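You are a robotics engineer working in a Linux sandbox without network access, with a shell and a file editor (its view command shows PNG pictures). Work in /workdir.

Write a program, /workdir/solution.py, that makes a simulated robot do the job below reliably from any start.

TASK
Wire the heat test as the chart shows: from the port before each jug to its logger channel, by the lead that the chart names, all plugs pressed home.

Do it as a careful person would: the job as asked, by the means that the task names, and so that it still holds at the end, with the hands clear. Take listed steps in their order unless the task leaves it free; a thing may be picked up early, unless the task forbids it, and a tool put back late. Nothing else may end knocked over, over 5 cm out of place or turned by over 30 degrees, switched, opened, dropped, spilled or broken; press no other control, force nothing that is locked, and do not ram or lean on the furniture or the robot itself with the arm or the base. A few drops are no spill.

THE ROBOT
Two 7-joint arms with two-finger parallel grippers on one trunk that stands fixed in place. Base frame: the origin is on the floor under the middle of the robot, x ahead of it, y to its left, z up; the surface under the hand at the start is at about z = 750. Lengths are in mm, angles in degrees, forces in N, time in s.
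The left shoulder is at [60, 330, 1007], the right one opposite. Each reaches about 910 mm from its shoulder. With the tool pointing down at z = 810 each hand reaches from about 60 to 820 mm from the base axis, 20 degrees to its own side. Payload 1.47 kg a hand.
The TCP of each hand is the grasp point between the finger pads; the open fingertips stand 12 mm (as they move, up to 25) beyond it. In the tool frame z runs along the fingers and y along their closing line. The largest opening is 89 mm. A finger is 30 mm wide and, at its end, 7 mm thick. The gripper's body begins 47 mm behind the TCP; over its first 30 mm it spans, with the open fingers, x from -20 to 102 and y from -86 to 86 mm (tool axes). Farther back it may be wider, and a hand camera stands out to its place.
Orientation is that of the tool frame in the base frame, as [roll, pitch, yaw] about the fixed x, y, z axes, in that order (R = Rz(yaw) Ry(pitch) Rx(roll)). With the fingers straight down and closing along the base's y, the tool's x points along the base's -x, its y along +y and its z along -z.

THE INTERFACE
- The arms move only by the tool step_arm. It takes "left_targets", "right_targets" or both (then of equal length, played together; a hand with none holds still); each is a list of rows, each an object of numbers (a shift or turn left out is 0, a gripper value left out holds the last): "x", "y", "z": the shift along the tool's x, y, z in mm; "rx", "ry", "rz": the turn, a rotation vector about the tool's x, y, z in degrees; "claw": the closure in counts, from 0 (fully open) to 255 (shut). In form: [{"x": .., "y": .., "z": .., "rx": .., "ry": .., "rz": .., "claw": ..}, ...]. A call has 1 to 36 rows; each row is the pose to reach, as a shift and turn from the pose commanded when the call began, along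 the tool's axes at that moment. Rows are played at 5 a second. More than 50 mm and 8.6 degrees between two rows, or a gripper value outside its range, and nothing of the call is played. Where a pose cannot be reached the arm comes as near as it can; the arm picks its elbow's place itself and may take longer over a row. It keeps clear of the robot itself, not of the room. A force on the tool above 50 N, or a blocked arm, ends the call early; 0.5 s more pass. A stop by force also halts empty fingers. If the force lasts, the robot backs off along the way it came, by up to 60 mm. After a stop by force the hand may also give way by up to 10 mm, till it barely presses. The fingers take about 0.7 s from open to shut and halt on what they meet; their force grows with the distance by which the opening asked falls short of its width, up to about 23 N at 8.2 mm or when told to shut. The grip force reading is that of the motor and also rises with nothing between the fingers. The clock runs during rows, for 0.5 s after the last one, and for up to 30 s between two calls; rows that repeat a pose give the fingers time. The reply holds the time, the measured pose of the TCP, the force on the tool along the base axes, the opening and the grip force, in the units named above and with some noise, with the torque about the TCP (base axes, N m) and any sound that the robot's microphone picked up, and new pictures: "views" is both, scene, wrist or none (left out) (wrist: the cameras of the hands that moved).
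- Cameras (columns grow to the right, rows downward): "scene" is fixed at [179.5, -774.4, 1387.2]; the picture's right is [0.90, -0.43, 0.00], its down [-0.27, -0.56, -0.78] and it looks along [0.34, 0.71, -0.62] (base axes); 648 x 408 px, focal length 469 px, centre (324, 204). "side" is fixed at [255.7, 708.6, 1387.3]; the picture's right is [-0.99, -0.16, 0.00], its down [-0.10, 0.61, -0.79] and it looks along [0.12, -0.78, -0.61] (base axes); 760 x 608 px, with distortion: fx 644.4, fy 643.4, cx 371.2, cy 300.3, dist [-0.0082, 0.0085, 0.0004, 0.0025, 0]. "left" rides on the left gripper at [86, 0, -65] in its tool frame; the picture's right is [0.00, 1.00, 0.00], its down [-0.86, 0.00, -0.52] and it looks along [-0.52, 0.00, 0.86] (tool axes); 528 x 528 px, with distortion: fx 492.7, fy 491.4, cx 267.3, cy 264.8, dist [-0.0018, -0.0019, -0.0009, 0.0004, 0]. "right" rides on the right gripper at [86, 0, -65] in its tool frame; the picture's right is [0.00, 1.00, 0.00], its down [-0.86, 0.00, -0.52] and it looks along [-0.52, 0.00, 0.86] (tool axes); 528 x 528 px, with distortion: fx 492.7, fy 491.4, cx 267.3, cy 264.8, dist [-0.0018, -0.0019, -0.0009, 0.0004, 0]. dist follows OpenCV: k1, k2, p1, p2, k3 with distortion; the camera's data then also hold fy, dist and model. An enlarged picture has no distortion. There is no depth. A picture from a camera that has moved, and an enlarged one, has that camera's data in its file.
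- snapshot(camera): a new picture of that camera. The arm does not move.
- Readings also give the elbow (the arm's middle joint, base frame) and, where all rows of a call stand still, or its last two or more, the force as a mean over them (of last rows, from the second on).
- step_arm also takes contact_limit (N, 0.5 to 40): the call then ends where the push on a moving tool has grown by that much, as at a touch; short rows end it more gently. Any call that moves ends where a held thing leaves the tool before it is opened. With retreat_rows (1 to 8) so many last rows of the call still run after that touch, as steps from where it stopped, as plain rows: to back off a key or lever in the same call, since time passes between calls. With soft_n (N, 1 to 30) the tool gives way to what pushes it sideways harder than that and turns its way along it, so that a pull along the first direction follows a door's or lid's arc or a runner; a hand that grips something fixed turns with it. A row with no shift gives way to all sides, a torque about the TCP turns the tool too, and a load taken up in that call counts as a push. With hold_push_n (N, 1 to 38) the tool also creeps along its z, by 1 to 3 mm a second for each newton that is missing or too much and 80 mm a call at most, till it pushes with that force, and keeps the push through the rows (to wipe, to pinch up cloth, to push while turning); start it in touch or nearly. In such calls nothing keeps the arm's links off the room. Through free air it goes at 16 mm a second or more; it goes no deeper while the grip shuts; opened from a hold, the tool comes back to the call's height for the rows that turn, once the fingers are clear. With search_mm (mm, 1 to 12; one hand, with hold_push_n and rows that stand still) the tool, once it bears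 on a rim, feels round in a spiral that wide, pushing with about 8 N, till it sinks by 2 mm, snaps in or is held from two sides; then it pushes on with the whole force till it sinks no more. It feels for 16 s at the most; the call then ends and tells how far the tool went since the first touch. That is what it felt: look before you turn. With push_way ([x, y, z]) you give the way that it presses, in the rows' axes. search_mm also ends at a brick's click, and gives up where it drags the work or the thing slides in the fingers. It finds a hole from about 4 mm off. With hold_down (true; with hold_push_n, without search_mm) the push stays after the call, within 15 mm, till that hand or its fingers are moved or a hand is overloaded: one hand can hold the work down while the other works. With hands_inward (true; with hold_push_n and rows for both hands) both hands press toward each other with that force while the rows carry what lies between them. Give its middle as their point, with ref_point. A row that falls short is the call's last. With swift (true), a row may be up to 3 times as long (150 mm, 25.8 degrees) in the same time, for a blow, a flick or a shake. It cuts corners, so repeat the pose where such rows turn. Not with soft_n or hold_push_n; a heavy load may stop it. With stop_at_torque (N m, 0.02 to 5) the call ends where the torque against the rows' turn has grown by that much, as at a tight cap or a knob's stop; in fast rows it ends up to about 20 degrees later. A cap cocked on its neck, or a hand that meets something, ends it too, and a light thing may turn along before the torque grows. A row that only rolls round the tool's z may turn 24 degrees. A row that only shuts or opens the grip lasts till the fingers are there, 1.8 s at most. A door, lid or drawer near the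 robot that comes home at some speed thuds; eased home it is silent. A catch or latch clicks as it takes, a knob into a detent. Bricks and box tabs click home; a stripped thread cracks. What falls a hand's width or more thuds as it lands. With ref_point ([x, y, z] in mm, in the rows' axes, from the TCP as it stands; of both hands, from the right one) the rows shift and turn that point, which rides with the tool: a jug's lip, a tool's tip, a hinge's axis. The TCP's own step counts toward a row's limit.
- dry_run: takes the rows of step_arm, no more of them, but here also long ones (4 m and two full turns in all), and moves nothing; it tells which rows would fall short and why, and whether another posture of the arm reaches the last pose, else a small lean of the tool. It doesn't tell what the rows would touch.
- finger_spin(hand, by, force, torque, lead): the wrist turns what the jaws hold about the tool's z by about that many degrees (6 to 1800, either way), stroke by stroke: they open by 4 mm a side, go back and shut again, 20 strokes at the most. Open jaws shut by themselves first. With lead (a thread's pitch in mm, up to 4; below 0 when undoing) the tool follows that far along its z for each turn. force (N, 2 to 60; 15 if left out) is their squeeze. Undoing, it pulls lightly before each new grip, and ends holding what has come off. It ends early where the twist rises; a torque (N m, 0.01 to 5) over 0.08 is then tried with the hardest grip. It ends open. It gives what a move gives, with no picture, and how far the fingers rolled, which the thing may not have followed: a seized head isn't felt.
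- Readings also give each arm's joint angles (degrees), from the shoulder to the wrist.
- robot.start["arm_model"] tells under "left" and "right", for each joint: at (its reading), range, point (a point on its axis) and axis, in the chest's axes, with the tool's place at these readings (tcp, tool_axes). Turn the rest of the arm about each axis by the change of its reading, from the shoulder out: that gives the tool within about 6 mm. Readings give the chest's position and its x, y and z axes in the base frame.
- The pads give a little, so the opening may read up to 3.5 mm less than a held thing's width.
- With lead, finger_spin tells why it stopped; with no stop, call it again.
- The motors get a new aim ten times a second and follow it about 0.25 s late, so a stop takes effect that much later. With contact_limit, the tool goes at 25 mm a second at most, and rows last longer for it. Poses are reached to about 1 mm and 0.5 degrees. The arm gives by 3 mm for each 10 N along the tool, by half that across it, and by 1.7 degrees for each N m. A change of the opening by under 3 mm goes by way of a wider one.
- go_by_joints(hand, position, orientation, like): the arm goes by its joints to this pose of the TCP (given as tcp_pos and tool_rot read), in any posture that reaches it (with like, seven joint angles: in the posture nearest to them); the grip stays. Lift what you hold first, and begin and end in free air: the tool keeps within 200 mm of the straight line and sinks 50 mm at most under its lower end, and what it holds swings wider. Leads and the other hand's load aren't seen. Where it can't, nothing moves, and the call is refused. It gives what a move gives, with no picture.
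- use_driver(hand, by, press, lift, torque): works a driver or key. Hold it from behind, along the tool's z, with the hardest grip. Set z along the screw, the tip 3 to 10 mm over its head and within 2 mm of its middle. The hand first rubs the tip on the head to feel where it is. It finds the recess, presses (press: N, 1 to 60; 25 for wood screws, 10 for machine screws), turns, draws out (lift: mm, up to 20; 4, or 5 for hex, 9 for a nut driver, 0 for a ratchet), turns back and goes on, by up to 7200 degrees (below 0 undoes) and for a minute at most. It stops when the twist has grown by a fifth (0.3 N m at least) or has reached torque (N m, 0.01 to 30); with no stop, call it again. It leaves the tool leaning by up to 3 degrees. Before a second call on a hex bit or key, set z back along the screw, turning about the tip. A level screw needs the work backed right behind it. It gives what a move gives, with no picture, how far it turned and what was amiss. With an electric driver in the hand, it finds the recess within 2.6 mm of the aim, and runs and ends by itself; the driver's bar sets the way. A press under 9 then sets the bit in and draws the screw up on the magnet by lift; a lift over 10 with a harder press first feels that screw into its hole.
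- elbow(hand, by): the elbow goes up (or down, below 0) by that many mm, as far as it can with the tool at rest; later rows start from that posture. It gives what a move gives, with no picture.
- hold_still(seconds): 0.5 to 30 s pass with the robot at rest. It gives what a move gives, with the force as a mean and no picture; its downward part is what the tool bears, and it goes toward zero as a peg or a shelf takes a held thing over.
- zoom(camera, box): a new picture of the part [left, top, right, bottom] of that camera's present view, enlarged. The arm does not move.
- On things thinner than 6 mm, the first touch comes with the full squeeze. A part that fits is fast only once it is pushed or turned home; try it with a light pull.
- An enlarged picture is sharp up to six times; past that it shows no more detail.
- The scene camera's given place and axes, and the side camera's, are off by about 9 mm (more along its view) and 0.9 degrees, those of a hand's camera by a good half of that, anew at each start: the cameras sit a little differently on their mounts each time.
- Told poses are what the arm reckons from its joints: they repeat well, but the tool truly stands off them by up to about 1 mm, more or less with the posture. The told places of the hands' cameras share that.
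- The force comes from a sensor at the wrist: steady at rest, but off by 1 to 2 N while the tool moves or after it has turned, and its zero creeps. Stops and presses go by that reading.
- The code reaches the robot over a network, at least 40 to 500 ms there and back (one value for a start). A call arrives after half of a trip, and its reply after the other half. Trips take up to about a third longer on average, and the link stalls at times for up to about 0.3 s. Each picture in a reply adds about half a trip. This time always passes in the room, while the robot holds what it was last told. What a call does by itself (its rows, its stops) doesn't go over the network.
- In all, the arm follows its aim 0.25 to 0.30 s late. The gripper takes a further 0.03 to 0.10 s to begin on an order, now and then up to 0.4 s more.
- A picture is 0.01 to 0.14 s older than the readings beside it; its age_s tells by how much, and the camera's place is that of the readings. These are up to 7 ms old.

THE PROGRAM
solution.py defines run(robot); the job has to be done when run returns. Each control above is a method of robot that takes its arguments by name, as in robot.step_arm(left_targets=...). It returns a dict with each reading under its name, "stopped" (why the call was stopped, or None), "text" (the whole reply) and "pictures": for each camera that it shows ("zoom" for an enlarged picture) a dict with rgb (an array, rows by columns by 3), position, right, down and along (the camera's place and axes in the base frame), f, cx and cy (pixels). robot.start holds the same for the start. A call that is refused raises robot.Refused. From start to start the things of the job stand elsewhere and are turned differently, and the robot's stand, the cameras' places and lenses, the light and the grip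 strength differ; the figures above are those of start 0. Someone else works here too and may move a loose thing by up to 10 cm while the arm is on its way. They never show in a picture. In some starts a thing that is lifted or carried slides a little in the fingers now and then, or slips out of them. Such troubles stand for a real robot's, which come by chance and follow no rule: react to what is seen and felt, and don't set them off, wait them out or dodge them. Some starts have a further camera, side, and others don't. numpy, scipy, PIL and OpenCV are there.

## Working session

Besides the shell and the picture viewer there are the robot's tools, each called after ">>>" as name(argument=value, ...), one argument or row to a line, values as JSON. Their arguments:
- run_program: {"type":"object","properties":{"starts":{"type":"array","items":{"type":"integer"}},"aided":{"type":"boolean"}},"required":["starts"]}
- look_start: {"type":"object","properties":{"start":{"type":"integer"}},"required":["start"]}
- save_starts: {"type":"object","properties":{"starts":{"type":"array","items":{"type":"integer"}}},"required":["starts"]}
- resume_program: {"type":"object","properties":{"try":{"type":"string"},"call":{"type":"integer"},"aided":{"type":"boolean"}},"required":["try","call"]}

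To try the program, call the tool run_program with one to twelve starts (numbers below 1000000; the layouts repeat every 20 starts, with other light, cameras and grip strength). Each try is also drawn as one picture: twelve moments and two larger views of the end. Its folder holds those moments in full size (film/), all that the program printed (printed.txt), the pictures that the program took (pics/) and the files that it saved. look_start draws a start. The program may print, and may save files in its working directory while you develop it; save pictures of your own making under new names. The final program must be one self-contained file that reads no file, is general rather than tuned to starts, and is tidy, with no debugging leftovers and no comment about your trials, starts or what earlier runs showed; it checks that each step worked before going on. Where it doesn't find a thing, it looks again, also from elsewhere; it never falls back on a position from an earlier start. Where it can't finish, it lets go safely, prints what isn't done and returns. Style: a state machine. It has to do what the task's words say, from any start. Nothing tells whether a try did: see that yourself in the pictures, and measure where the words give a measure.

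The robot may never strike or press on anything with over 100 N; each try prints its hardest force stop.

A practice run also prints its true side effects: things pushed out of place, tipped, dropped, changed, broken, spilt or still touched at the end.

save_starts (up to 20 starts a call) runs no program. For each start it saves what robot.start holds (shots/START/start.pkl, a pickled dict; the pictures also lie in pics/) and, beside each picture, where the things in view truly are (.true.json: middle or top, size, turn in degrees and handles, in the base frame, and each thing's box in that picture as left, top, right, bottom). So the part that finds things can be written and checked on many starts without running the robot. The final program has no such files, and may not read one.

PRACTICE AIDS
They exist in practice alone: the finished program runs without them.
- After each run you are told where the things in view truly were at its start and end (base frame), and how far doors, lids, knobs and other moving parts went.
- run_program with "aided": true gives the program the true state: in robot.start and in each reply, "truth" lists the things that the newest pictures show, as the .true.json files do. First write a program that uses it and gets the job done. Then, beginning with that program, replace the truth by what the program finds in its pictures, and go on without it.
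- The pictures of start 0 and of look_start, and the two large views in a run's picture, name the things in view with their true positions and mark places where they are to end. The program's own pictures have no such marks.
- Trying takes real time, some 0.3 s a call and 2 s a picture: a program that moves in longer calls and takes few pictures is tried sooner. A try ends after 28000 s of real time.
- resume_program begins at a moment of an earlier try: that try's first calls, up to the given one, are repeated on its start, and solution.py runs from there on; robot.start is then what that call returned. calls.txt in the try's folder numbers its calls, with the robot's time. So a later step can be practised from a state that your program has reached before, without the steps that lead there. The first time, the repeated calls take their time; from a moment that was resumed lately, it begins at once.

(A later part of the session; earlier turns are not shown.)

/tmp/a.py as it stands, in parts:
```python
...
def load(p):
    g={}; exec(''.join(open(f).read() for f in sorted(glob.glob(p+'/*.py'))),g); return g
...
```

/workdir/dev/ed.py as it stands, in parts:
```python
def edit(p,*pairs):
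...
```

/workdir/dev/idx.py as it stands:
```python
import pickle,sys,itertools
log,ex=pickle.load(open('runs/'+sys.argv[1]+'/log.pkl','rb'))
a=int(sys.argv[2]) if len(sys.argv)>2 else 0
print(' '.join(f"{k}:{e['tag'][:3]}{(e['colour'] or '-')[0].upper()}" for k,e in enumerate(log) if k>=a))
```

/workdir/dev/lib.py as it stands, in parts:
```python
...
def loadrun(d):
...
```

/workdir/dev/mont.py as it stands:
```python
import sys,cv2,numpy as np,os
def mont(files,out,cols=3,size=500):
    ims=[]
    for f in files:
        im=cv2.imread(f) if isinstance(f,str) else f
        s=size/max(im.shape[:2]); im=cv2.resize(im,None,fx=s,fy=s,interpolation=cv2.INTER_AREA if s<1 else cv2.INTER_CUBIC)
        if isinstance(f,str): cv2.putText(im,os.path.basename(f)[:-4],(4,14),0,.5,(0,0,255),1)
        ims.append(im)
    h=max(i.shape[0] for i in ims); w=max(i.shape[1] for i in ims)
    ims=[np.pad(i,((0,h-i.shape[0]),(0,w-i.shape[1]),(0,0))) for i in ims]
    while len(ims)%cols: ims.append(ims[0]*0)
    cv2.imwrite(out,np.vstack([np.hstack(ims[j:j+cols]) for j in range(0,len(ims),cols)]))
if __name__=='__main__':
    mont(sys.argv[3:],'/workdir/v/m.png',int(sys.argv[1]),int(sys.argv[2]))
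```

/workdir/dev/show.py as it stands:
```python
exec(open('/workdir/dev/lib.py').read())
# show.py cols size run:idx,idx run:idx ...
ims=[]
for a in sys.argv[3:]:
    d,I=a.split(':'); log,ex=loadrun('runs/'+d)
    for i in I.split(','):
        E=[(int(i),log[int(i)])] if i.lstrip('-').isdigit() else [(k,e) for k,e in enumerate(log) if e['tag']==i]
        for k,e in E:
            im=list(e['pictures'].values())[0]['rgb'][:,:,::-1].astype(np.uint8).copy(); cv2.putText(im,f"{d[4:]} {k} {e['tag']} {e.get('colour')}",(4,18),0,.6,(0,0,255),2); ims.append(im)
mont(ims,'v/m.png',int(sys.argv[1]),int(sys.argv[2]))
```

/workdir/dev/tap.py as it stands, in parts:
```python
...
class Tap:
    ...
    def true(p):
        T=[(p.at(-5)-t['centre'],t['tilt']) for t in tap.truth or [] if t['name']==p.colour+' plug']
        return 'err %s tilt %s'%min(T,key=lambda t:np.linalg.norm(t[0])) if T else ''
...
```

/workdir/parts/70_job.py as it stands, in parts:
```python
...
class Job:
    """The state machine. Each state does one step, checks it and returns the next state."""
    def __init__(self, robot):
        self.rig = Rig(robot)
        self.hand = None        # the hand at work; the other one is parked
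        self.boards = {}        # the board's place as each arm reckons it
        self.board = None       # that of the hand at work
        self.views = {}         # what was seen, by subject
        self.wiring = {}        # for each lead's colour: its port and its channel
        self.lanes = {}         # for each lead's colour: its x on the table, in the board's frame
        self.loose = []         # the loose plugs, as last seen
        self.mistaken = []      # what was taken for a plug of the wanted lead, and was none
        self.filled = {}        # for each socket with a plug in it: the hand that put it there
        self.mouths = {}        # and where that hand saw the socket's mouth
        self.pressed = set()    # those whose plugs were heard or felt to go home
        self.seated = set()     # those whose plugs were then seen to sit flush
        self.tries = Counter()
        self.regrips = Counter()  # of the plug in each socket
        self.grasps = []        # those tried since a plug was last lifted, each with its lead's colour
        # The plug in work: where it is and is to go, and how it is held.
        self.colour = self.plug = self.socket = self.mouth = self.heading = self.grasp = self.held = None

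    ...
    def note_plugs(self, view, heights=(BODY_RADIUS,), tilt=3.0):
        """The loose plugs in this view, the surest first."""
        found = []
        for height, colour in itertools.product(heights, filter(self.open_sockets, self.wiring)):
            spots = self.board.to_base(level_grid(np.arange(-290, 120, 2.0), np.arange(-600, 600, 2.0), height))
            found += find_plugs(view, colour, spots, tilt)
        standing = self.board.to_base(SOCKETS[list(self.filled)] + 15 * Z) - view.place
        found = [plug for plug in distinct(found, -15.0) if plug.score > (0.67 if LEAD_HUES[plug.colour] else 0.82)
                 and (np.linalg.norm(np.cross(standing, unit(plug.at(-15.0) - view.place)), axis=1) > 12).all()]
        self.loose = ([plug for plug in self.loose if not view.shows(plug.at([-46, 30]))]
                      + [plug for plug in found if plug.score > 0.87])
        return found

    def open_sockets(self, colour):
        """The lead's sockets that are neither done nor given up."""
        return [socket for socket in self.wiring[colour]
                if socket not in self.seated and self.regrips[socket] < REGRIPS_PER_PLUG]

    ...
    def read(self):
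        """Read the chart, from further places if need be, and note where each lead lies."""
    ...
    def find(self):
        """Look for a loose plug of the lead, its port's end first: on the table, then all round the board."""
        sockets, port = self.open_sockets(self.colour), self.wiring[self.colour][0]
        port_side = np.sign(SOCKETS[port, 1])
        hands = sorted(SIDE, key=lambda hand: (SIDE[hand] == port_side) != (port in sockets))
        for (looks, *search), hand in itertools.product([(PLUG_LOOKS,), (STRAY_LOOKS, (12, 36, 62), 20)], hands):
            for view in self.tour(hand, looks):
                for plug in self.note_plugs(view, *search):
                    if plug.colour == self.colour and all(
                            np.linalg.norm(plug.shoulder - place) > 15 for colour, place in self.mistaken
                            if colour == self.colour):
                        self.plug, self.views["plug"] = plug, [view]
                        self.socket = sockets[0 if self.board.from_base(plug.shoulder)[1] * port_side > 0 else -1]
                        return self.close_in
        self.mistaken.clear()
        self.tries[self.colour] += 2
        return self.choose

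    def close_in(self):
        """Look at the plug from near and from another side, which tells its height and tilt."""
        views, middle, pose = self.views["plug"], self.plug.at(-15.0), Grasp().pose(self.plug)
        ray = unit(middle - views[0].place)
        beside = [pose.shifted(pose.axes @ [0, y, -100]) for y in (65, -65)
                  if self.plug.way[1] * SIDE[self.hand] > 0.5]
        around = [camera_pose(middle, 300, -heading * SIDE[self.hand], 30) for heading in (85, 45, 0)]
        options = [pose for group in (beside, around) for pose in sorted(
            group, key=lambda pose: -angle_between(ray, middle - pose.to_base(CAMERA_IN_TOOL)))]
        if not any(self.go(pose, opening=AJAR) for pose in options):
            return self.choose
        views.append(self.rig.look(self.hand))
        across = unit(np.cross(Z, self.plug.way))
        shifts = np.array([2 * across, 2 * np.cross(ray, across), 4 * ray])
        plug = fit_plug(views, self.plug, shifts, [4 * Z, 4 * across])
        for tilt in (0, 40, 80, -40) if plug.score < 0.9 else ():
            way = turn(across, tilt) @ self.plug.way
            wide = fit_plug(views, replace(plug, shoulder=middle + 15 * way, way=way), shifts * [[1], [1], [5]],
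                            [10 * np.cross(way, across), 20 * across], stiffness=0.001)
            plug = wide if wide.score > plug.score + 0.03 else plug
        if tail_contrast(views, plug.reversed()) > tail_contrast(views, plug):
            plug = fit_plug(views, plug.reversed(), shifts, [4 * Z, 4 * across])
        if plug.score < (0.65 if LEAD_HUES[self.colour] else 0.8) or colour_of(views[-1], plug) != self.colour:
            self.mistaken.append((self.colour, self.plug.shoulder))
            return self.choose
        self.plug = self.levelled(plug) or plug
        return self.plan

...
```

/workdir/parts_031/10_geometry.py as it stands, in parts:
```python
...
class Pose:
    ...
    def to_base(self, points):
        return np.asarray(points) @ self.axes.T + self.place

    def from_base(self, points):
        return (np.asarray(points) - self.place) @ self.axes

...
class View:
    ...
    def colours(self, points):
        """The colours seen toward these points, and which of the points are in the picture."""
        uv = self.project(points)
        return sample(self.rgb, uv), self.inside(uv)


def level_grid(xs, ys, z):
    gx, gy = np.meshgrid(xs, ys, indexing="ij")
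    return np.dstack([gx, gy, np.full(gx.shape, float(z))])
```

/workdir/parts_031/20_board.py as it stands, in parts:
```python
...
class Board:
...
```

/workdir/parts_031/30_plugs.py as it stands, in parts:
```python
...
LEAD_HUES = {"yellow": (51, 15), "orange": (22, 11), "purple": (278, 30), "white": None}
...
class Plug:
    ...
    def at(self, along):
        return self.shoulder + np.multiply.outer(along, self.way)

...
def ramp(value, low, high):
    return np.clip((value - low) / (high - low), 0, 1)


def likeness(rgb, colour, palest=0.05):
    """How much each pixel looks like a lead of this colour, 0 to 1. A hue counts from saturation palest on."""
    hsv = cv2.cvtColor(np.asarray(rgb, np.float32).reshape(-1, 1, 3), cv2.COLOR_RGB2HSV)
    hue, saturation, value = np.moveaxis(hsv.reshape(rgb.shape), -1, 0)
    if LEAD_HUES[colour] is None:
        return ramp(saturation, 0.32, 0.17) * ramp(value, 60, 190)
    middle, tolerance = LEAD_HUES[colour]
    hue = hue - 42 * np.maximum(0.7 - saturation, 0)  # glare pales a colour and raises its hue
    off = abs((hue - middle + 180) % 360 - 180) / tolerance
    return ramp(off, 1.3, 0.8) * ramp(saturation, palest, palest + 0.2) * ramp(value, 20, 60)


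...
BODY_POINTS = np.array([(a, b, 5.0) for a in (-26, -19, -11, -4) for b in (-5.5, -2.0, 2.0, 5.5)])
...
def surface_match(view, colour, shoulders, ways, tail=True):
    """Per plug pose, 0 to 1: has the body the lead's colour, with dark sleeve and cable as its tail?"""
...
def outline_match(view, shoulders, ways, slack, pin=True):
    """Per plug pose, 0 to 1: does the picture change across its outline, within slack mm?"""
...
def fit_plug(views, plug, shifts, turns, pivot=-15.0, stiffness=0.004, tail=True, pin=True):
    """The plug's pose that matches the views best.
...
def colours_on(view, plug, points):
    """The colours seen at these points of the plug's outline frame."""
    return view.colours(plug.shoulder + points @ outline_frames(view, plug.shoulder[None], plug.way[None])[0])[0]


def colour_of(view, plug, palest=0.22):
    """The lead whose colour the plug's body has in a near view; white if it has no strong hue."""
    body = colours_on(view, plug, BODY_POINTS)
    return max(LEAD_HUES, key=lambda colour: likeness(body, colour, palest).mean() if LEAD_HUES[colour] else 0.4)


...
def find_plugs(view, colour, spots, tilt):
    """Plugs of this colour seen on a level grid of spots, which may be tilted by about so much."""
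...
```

```bash
cd /workdir && cat > /tmp/t.py <<'EOF'
exec(open('dev/lib.py').read())
A=[r for f in sorted(glob.glob('/tmp/col/*.pkl')) for r in pickle.load(open(f,'rb'))]
print(len(A))
np.set_printoptions(precision=2)
C=[c for c in LEAD_HUES if c!='white']
def f0(b,c): return likeness(b,c,.22).mean()
def mk(pal,k):
    return lambda b,c: np.sort(likeness(b,c,pal).reshape(4,4).mean(0))[-k:].mean()
def mk2(pal,k):
    return lambda b,c: np.sort(likeness(b,c,pal))[-k:].mean()
def mk3(p1,p2):
    return lambda b,c: .5*likeness(b,c,p1).mean()+.5*likeness(b,c,p2).reshape(4,4).mean(0).max()
for name,f in dict(now=f0,c1_35=mk(.35,1),c1_45=mk(.45,1),c2_22=mk(.22,2),c2_3=mk(.3,2),mix=mk3(.15,.35),mix2=mk3(.22,.35)).items():
    good=[r for r in A if r[4] or r[5]>.92 and r[3]!='white']
    own=np.array([f(r[6],r[3]) for r in good if r[3]!='white'])
    mar=np.array([f(r[6],r[3])-max(f(r[6],c) for c in C if c!=r[3]) for r in good if r[3]!='white'])
    wh=np.array([max(f(r[6],c) for c in C) for r in good if r[3]=='white'])
    print(name,'own',np.sort(own)[:8],'margin',np.sort(mar)[:8],'white',np.sort(wh)[-8:])
for r in A:
    if r[2]=='rej' and r[5]>.8: print(r[:6],[round(float(f0(r[6],c)),2) for c in C],[round(float(mk(.35,1)(r[6],c)),2) for c in C])
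EOF
python3 /tmp/t.py
```

```text
1245
now own [0.46 0.48 0.49 0.49 0.5  0.5  0.5  0.51] margin [0.34 0.44 0.45 0.48 0.48 0.49 0.49 0.5 ] white [0.05 0.05 0.05 0.05 0.05 0.05 0.06 0.07]
c1_35 own [0.62 0.7  0.71 0.72 0.74 0.75 0.75 0.75] margin [0.46 0.49 0.5  0.5  0.5  0.62 0.65 0.7 ] white [0. 0. 0. 0. 0. 0. 0. 0.]
c1_45 own [0.15 0.2  0.22 0.29 0.34 0.37 0.37 0.38] margin [0.15 0.16 0.2  0.2  0.22 0.28 0.29 0.34] white [0. 0. 0. 0. 0. 0. 0. 0.]
c2_22 own [0.62 0.72 0.75 0.75 0.75 0.76 0.8  0.82] margin [0.38 0.47 0.5  0.5  0.5  0.75 0.75 0.76] white [0.09 0.09 0.1  0.11 0.11 0.11 0.12 0.14]
c2_3 own [0.56 0.6  0.62 0.64 0.68 0.69 0.72 0.72] margin [0.38 0.44 0.5  0.5  0.51 0.56 0.6  0.64] white [0. 0. 0. 0. 0. 0. 0. 0.]
mix own [0.62 0.71 0.71 0.72 0.74 0.75 0.75 0.75] margin [0.4  0.46 0.52 0.53 0.53 0.72 0.73 0.74] white [0.07 0.07 0.07 0.07 0.07 0.08 0.1  0.1 ]
mix2 own [0.61 0.64 0.68 0.69 0.71 0.72 0.73 0.74] margin [0.4  0.46 0.49 0.5  0.53 0.64 0.72 0.72] white [0.02 0.02 0.02 0.03 0.03 0.03 0.03 0.04]
('runs/020_start32', 120, 'rej', 'yellow', False, np.float64(0.9290361951078949)) [1.0, 0.0, 0.0] [1.0, 0.0, 0.0]
('runs/020_start32', 124, 'rej', 'yellow', False, np.float64(0.905114932855094)) [0.97, 0.0, 0.0] [1.0, 0.0, 0.0]
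('runs/025_start45', 138, 'rej', 'purple', False, np.float64(0.8133548920363298)) [0.0, 0.19, 0.5] [0.0, 0.25, 0.5]
('runs/031_start68', 38, 'rej', 'orange', False, np.float64(0.9181485463497838)) [0.0, 0.38, 0.0] [0.0, 1.0, 0.0]
```

```bash
cd /workdir && cat runs/031_start77/printed.txt; python3 dev/idx.py 031_start77 36 | tr '\n' ' '; python3 dev/show.py 5 350 "031_start77:42,43,44,45,46,47,48,49,50,51,52,53,54,55,56"
```

```text
survey calibrate read choose 
purple OK; purple OK; white OK; white OK; orange OK; orange close_in choose 
orange close_in choose 
orange close_in choose 
orange close_in choose 
orange close_in choose 
orange close_in plan choose 
yellow OK; yellow OK; orange OK inspect finish | t 743.8 calls 457 pics 77 {'rip': 4, 'snap': 8} -0.6/1.08 -0.4/1.20 -0.6/0.77 -0.0/0.92 0.0/1.11 -0.5/1.23 0.1/1.10 -0.2/0.97
36:cloO 37:aimO 38:aliO 39:aliO 40:aliO 41:verO 42:finO 43:cloO 44:finO 45:cloO 46:finO 47:cloO 48:finO 49:finO 50:cloO 51:finO 52:finO 53:cloO 54:finO 55:finO 56:cloO 57:finY 58:cloY 59:aimY 60:aliY 61:aliY 62:verY 63:finY 64:cloY 65:aimY 66:aliY 67:aliY 68:verY 69:finO 70:cloO 71:aimO 72:aliO 73:aliO 74:verO 75:insO 76:insO 
```

View /workdir/v/m.png

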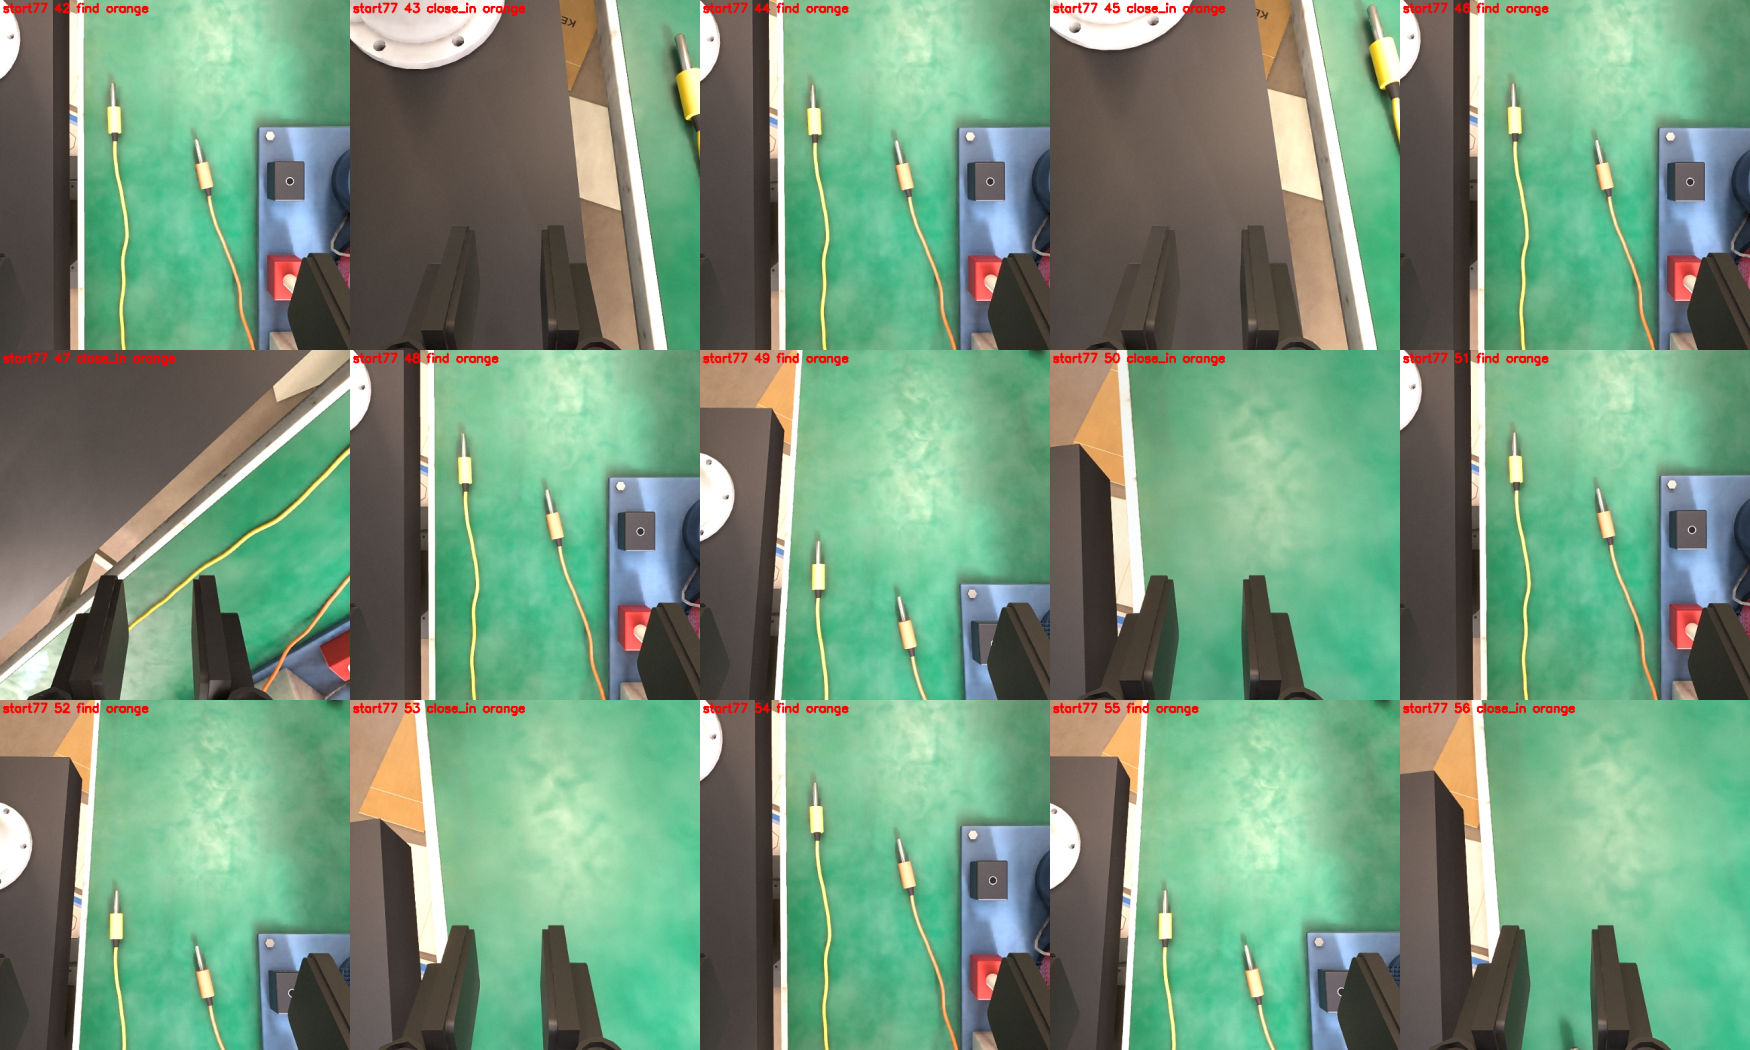

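```bash
cd /workdir && cat > /tmp/t.py <<'EOF'
exec(open('dev/lib.py').read())
log,ex=loadrun('runs/031_start77'); B=Board(*ex['board']); print(ex['gains'],B.origin)
spots=B.to_base(level_grid(np.arange(-290,120,2.),np.arange(-600,600,2.),7.5))
p=Plug(*log[70]['plug']); print(B.from_base(p.shoulder))
for i in (42,49,69):
    v=log[i]['view']
    for c in ('orange','yellow'):
        print(i,c,[(B.from_base(q.shoulder).round().tolist(),round(float(q.score),2)) for q in find_plugs(v,c,spots,3)])
    q=fit_plug([v],p,np.diag([4,4,.5]),[6*Z]); b=colours_on(v,q,BODY_POINTS)
    print(i,B.from_base(q.shoulder),round(q.score,2),colour_of(v,q),surface_match(v,'orange',q.shoulder[None],q.way[None]),outline_match(v,q.shoulder[None],q.way[None],.3)); print(cv2.cvtColor(b.astype(np.float32).reshape(-1,1,3),cv2.COLOR_RGB2HSV).reshape(4,4,3).mean(0)*[1,100,1], b.reshape(4,4,3).mean(0))
EOF
python3 /tmp/t.py; grep -n "def balance" -A14 parts/10_geometry.py; grep -n "def colour_gains" -A16 parts/20_board.py
```

```text
{'left': array([1. , 1. , 0.9]), 'right': array([1., 1., 1.])} [ 468.7 -119.5  750.4]
[-123.4  295.7    6.3]
42 orange [([-278.0, 304.0, 8.0], 0.7)]
42 yellow [([-228.0, 362.0, 8.0], 0.99), ([-124.0, 296.0, 7.0], 0.94), ([-116.0, 267.0, 8.0], 0.7), ([-227.0, 332.0, 8.0], 0.75)]
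42 [-123.1  295.9    6.5] 0.89 orange [0.5] [0.6]
[[ 38.4  46.1 255. ]
 [ 59.   27.3 255. ]
 [ 59.6  27.2 254.8]
 [ 44.6  38.2 254.9]] [[255.  212.4 137.4]
 [254.9 253.6 185.4]
 [254.7 254.3 185.6]
 [254.9 229.9 157.6]]
49 orange [([-275.0, 534.0, 9.0], 0.71), ([-276.0, 568.0, 7.0], 0.73), ([-276.0, 554.0, 8.0], 0.74), ([-276.0, 579.0, 8.0], 0.76), ([-278.0, 327.0, 7.0], 0.68), ([-278.0, 364.0, 9.0], 0.73)]
49 yellow [([-228.0, 362.0, 7.0], 1.08), ([-123.0, 295.0, 7.0], 0.93), ([-117.0, 266.0, 8.0], 0.71), ([-227.0, 332.0, 7.0], 0.77)]
49 [-123.2  295.3    6.3] 0.93 orange [0.5] [0.7]
[[ 37.2  47.1 254.9]
 [ 57.   27.9 255. ]
 [ 58.6  27.8 255. ]
 [ 42.6  39.1 254.7]] [[254.9 209.2 134.8]
 [255.  251.3 183.9]
 [255.  253.4 184. ]
 [254.7 225.7 155. ]]
69 orange [([-123.0, 296.0, 7.0], 1.17), ([-270.0, 119.0, 8.0], 0.76), ([-271.0, 147.0, 7.0], 0.74), ([-271.0, 140.0, 7.0], 0.71)]
69 yellow []
69 [-123.4  295.8    6.3] 1.17 orange [1.] [0.7]
[[ 30.8  53.5 254. ]
 [ 43.6  34.2 254.7]
 [ 46.5  33.3 255. ]
 [ 37.1  41.6 254.8]] [[254.  187.7 118.1]
 [254.7 230.9 167.6]
 [255.  235.9 170. ]
 [254.8 214.3 148.7]]
110:    def balance(self, gains):
111-        """Take out the camera's colour cast; overexposed values stay at the top."""
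112-        channels = [np.interp(values, [0, 225 / max(gain, 1), 255], [0, 225 * min(gain, 1), 255])
113-                    for values, gain in zip(cv2.split(self.raw), gains)]
114-        self.rgb = np.dstack(channels).astype(np.float32)
115-
116-    def project(self, points):
117-        local = (np.asarray(points) - self.place) @ self.axes
118-        flat = np.clip(local[..., :2] / np.maximum(local[..., 2:], 1.0), -2, 2)
119-        x, y = flat[..., 0], flat[..., 1]
120-        k1, k2, p1, p2, k3 = self.distortion
121-        r2 = x * x + y * y
122-        gain = 1 + r2 * (k1 + r2 * (k2 + r2 * k3)) + 2 * (p1 * y + p2 * x)
123-        return np.stack([x * gain + p2 * r2, y * gain + p1 * r2], -1) * self.focal + self.centre
124-
133:def colour_gains(views, board):
134-    """The gains with which the board's plate has its usual blue-grey in one hand's views."""
135-    ys = SIDE[views[0].hand] * np.r_[100:140:4, 192:250:4]
136-    samples = [view.colours(board.to_base(level_grid(np.arange(-50.0, 20.0, 4.0), ys, 9))) for view in views]
137-    colours = np.vstack([rgb[seen & (rgb.max(2) < 248) & (rgb.min(2) > 40)] for rgb, seen in samples] + [PLATE_TINT])
138-    return PLATE_TINT / np.median(colours / colours[:, 1:2], 0)
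139-
140-
```

```bash
cd /workdir && cat > /tmp/t.py <<'EOF'
exec(open('dev/lib.py').read())
A=[r for f in sorted(glob.glob('/tmp/col/*.pkl')) for r in pickle.load(open(f,'rb'))]
ims=[]
for c in ('orange','yellow','white'):
    P=np.vstack([r[6] for r in A if r[3]==c and r[4]]); P=P[P[:,0]>250]
    g,b=np.meshgrid(np.arange(0,256,.5),np.arange(0,256,.5))
    rgb=np.dstack([g*0+255,g,b]); im=np.dstack([likeness(rgb,c)*90]*3).astype(np.uint8).copy()
    for p in P: cv2.circle(im,(int(p[1]*2),int(p[2]*2)),1,(0,255,255),-1)
    cv2.putText(im,c+' x=G y=B',(5,20),0,.6,(0,0,255),2); ims.append(im)
mont(ims,'v/m.png',3,512)
log,ex=loadrun('runs/031_start77'); B=Board(*ex['board'])
v=log[42]['view'];spots=B.to_base(level_grid(np.arange(-290,120,2.),np.arange(-600,600,2.),7.5))
q=find_plugs(v,'yellow',spots,3)[0]; print(colours_on(v,q,BODY_POINTS).reshape(4,4,3).mean(0))
EOF
python3 /tmp/t.py; python3 - <<'EOF'
import json,glob
xs=[]
for s in range(20):
    f=glob.glob(f'/workdir/shots/{s}/pics/*scene*.true.json')
    if not f: continue
    T=json.load(open(f[0]))
    T=T if isinstance(T,list) else T.get('things',T)
    print(s,sorted(round(t.get('centre',t.get('middle'))[0]) for t in T if 'plug' in t['name']), [ (t['name'],t.get('centre')) for t in T if 'plug' not in t['name'] and 'lead' not in t['name']][:1])
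EOF
```

```text
[[255.  254.3 140.3]
 [254.5 254.2 213. ]
 [254.4 254.6 215.8]
 [254.6 254.8 169.7]]
0 [233, 254, 286, 292, 330, 330, 371, 374] []
1 [407, 416, 429, 476, 497, 513, 515, 533] []
2 [287, 298, 338, 338, 361, 383, 431, 438] []
3 [338, 352, 383, 391, 426, 438, 463, 472] [('wiring chart', [887.0, -9.0, 926.0])]
4 [339, 366, 381, 383, 428, 435, 436, 482] []
5 [259, 271, 291, 324, 331, 375, 381, 388] [('wiring chart', [821.0, 76.0, 926.0])]
6 [270, 285, 321, 341, 359, 378, 419, 422] []
7 [259, 290, 297, 302, 332, 347, 373, 377] []
8 [236, 240, 262, 271, 307, 334, 357, 386] [('wiring chart', [774.0, -110.0, 926.0])]
9 [239, 240, 263, 276, 311, 316, 378, 380] []
10 [381, 391, 438, 447, 480, 480, 513, 514] []
11 [387, 427, 427, 440, 461, 470, 516, 527] []
12 [313, 326, 326, 333, 371, 378, 418, 435] []
13 [342, 346, 381, 388, 416, 424, 465, 481] []
14 [389, 391, 429, 439, 467, 477, 533, 536] []
15 [278, 291, 315, 331, 391, 395, 416, 425] [('wiring chart', [805.0, 53.0, 926.0])]
16 [401, 404, 420, 427, 471, 482, 521, 525] []
17 [241, 262, 283, 289, 329, 329, 344, 372] [('wiring chart', [781.0, -130.0, 926.0])]
18 [321, 327, 361, 384, 434, 447, 471, 479] []
19 [341, 347, 373, 389, 407, 422, 471, 479] []
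```

View /workdir/v/m.png

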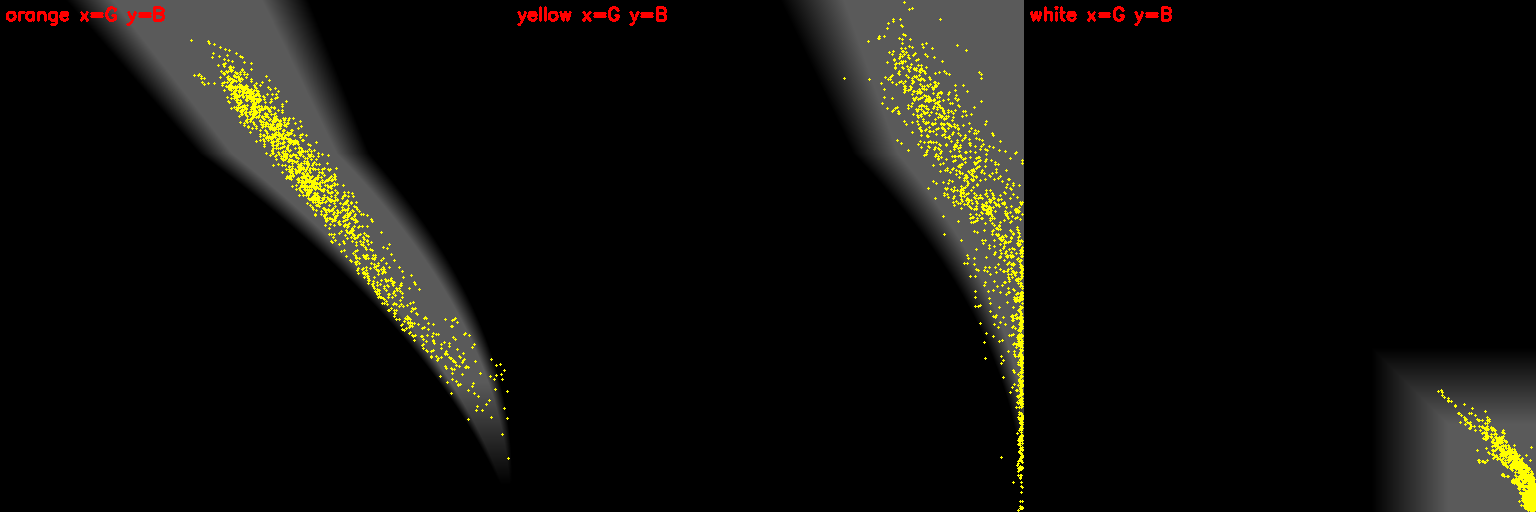

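```bash
cd /workdir && cat > /tmp/t.py <<'EOF'
exec(open('dev/lib.py').read())
ims=[]
for r in sorted(glob.glob('runs/027_*')):
    log,ex=loadrun(r); B=Board(*ex['board']); v=log[10]['view']
    g=B.to_base(level_grid(np.arange(-320,-200,.5),np.arange(-420,-180,.5),0)); im=v.colours(g)[0][:,:,::-1].astype(np.uint8).copy()
    if im.shape[0]<im.shape[1]: im=im.transpose(1,0,2).copy()
    im[::6,116]=(0,0,255); ims.append(im)
cv2.imwrite('v/m.png',cv2.resize(np.hstack(ims),None,fx=.7,fy=.7))
EOF
python3 /tmp/t.py
```

```text
(no output)
```

View /workdir/v/m.png

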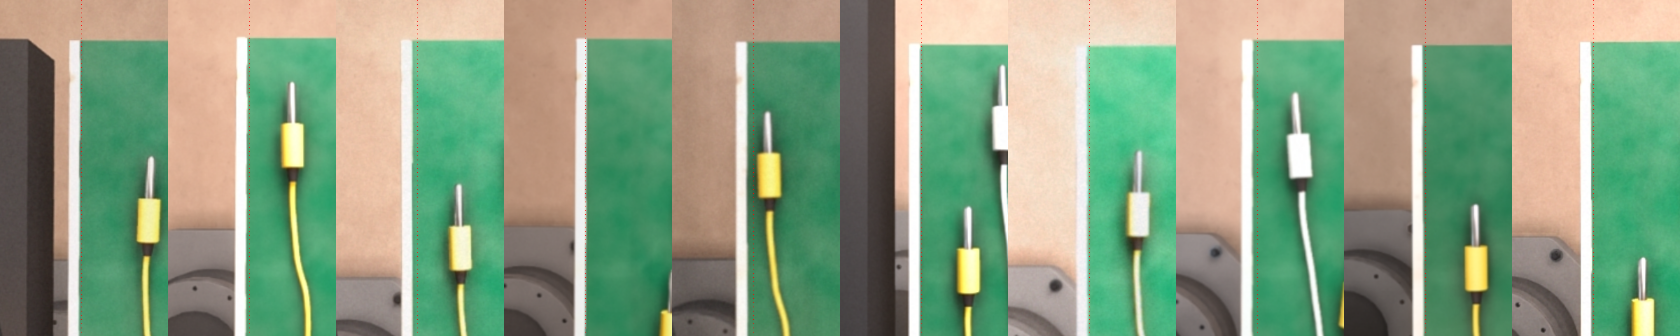

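```bash
cd /workdir && head -22 parts/10_geometry.py && cat > /tmp/e.py <<'EOF'
exec(open('dev/ed.py').read())
edit('parts/30_plugs.py',
('''    off = abs((hue - middle + 180) % 360 - 180) / tolerance
''','''    burnt = ramp(rgb[..., 1], 235, 250) * ramp(saturation, 0.38, 0.32)  # overexposed, orange and yellow look alike
    off = abs((hue - middle + 180) % 360 - 180) / (tolerance * (1 + burnt))
'''),
('''    """The lead whose colour the plug's body has in a near view; white if it has no strong hue."""
    body = colours_on(view, plug, BODY_POINTS)
    return max(LEAD_HUES, key=lambda colour: likeness(body, colour, palest).mean() if LEAD_HUES[colour] else 0.4)
''','''    """The lead whose colour the plug's body has in a near view; white if too little of it has a strong hue."""
    body, least = colours_on(view, plug, BODY_POINTS), 0.2 if LEAD_HUES[plug.colour] else 0.4
    return max(LEAD_HUES, key=lambda colour: likeness(body, colour, palest).mean() if LEAD_HUES[colour] else least)
'''))
edit('parts/70_job.py',
('''        self.mistaken = []      # what was taken for a plug of the wanted lead, and was none
''','''        self.mistaken = []      # what was taken for a plug of a wanted lead, and was none
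'''),
('''np.arange(-290, 120, 2.0), np.arange(-600, 600, 2.0)''','''np.arange(-264, 120, 2.0), np.arange(-400, 600, 2.0)'''),
('''                    if plug.colour == self.colour and all(
                            np.linalg.norm(plug.shoulder - place) > 15 for colour, place in self.mistaken
                            if colour == self.colour):
''','''                    if plug.colour == self.colour and not self.ruled_out(plug):
'''),
('''self.mistaken.append((self.colour, self.plug.shoulder))''','''self.mistaken.append(self.plug)'''),
('''    def open_sockets(self, colour):
''','''    def ruled_out(self, plug):
        """Whether a closer look has lately shown this to be no such plug, and it is no surer now than then."""
        return any(other.colour == plug.colour and other.score + 0.1 > plug.score
                   and np.linalg.norm(other.shoulder - plug.shoulder) < 15 for other in self.mistaken[-6:])

    def open_sockets(self, colour):
'''))
EOF
cp -r parts /tmp/parts_before; python3 /tmp/e.py
cat > dev/findreg.py <<'EOF'
exec(open('/workdir/dev/lib.py').read())
d=sys.argv[1]
log,ex=loadrun(d)
class R: start=ex['start']
job=Job(R); job.wiring={'yellow':(6,1),'white':(7,4),'orange':(8,0),'purple':(9,3)}
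n=0
for i,e in enumerate(log[:-3]):
    if e['tag']!='find' or log[i-1]['tag']=='find': continue
    job.board=Board(*ex.get('boards',{}).get(e['hand'],ex['board'])); job.seated=e['seated']; job.filled=dict.fromkeys(e['seated'])
    F=job.note_plugs(e['view']); W=[p for p in F if p.colour==e['colour']]
    good=[x['tag'] for x in log[i+1:i+4]]==['close_in','aim','align']; n+=1
    if n>14: break
    desc=[(p.colour[0],job.board.from_base(p.shoulder)[:2].round().tolist(),round(float(p.score),2)) for p in F]
    if good:
        p=Plug(*log[i+2]['plug'])
        if not W or np.linalg.norm(W[0].at(-15.)-p.at(-15.))>8 or W[0].score<.85: print('BAD',d,i,e['colour'],job.board.from_base(p.shoulder),desc)
    elif log[i+2]['tag']!='aim': print('was bad',d,i,e['colour'],desc)
EOF
time (ls -d runs/0{2[5-7],31}_* | OMP_NUM_THREADS=1 xargs -P2 -n1 timeout 200 python3 dev/findreg.py 2>&1 | cut -c1-260)
```

```text
"""Wire the heat test as its chart shows.

The hand cameras find the board (which also calibrates them), read the chart and find the plugs.
A lying plug is taken with the hand leaning 45 degrees toward its cable; leaning 45 degrees the
other way, the same grip holds it upright over its socket, where it is pressed in till it snaps.
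Lengths are in mm, angles in degrees, forces in N.
"""
import itertools
from collections import Counter
from dataclasses import dataclass, replace

import cv2
import numpy as np
from scipy import ndimage
from scipy.optimize import least_squares
from scipy.spatial.transform import Rotation

X, Y, Z = np.eye(3)
SIDE = {"left": 1, "right": -1}
OTHER = {"left": "right", "right": "left"}
TABLE_Z = 750.0
TOOL_DOWN = np.diag([-1.0, 1.0, -1.0])
was bad runs/025_start31 40 yellow [('w', [-220.0, -267.0], 1.21), ('o', [-157.0, -308.0], 1.08), ('o', [-166.0, -189.0], 0.93), ('o', [-153.0, -118.0], 0.71)]
BAD runs/026_start51 54 yellow [-84.1 100.3  23.9] [('y', [-85.0, 92.0], 0.92)]
BAD runs/027_start110 59 yellow [-212.7 -166.5    7.5] [('y', [-212.0, -166.0], 0.8)]
was bad runs/031_start111 54 yellow []
was bad runs/031_start68 37 orange [('o', [-149.0, -271.0], 1.06), ('y', [-157.0, -198.0], 0.94)]
was bad runs/031_start68 39 orange [('o', [-149.0, -271.0], 1.11), ('y', [-157.0, -198.0], 0.98), ('o', [-148.0, -201.0], 0.72)]
was bad runs/031_start68 41 orange [('o', [-149.0, -270.0], 1.09), ('y', [-157.0, -198.0], 0.99)]
was bad runs/031_start68 50 orange [('o', [-145.0, -272.0], 1.07), ('y', [-145.0, -202.0], 0.98), ('o', [-140.0, -202.0], 0.84), ('y', [-145.0, -185.0], 0.67)]
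was bad runs/031_start68 54 orange [('o', [-145.0, -272.0], 1.17), ('y', [-145.0, -202.0], 1.11)]
was bad runs/031_start68 58 orange [('o', [-145.0, -272.0], 1.18), ('y', [-144.0, -201.0], 1.08), ('o', [-136.0, -184.0], 0.78)]
was bad runs/031_start68 62 orange [('o', [-145.0, -272.0], 1.15), ('y', [-144.0, -202.0], 1.04), ('o', [-138.0, -187.0], 0.72)]
was bad runs/031_start68 66 orange [('o', [-145.0, -272.0], 1.12), ('y', [-145.0, -202.0], 1.04), ('y', [-133.0, -127.0], 0.68)]
was bad runs/031_start77 42 orange [('o', [-122.0, 296.0], 1.1), ('y', [-227.0, 362.0], 1.02)]
was bad runs/031_start77 44 orange [('o', [-122.0, 296.0], 1.14), ('y', [-227.0, 362.0], 1.04)]
was bad runs/031_start77 46 orange [('o', [-122.0, 296.0], 1.15), ('y', [-226.0, 362.0], 1.05)]
was bad runs/031_start77 48 orange [('o', [-122.0, 295.0], 1.13), ('y', [-227.0, 362.0], 1.03)]
was bad runs/031_start77 51 orange [('o', [-122.0, 296.0], 1.17), ('y', [-227.0, 361.0], 1.08)]
was bad runs/031_start77 54 orange [('o', [-122.0, 296.0], 1.17), ('y', [-227.0, 362.0], 1.11)]
real	5m0.076s
user	8m51.748s
sys	0m39.114s
```

```bash
cd /workdir && cat > /tmp/t.py <<'EOF'
exec(open('dev/lib.py').read())
A=[r for f in sorted(glob.glob('/tmp/col/*.pkl')) for r in pickle.load(open(f,'rb'))]
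np.set_printoptions(precision=2)
C=[c for c in LEAD_HUES if c!='white']
def f(b,c): return likeness(b,c,.22).mean()
good=[r for r in A if r[4] or r[5]>.9 and r[3]!='white']
own=np.array([f(r[6],r[3]) for r in good if r[3]!='white'])
mar=np.array([f(r[6],r[3])-max(f(r[6],c) for c in C if c!=r[3]) for r in good if r[3]!='white'])
wh=np.array([max(f(r[6],c) for c in C) for r in good if r[3]=='white'])
print('own',np.sort(own)[:8],'margin',np.sort(mar)[:8],'white',np.sort(wh)[-8:])
EOF
python3 /tmp/t.py; cat parts/*.py dev/tap.py > solution.py
```

```text
own [0.38 0.47 0.48 0.49 0.49 0.5  0.5  0.5 ] margin [0.32 0.35 0.43 0.44 0.48 0.48 0.48 0.49] white [0.05 0.05 0.05 0.05 0.05 0.05 0.06 0.07]
```

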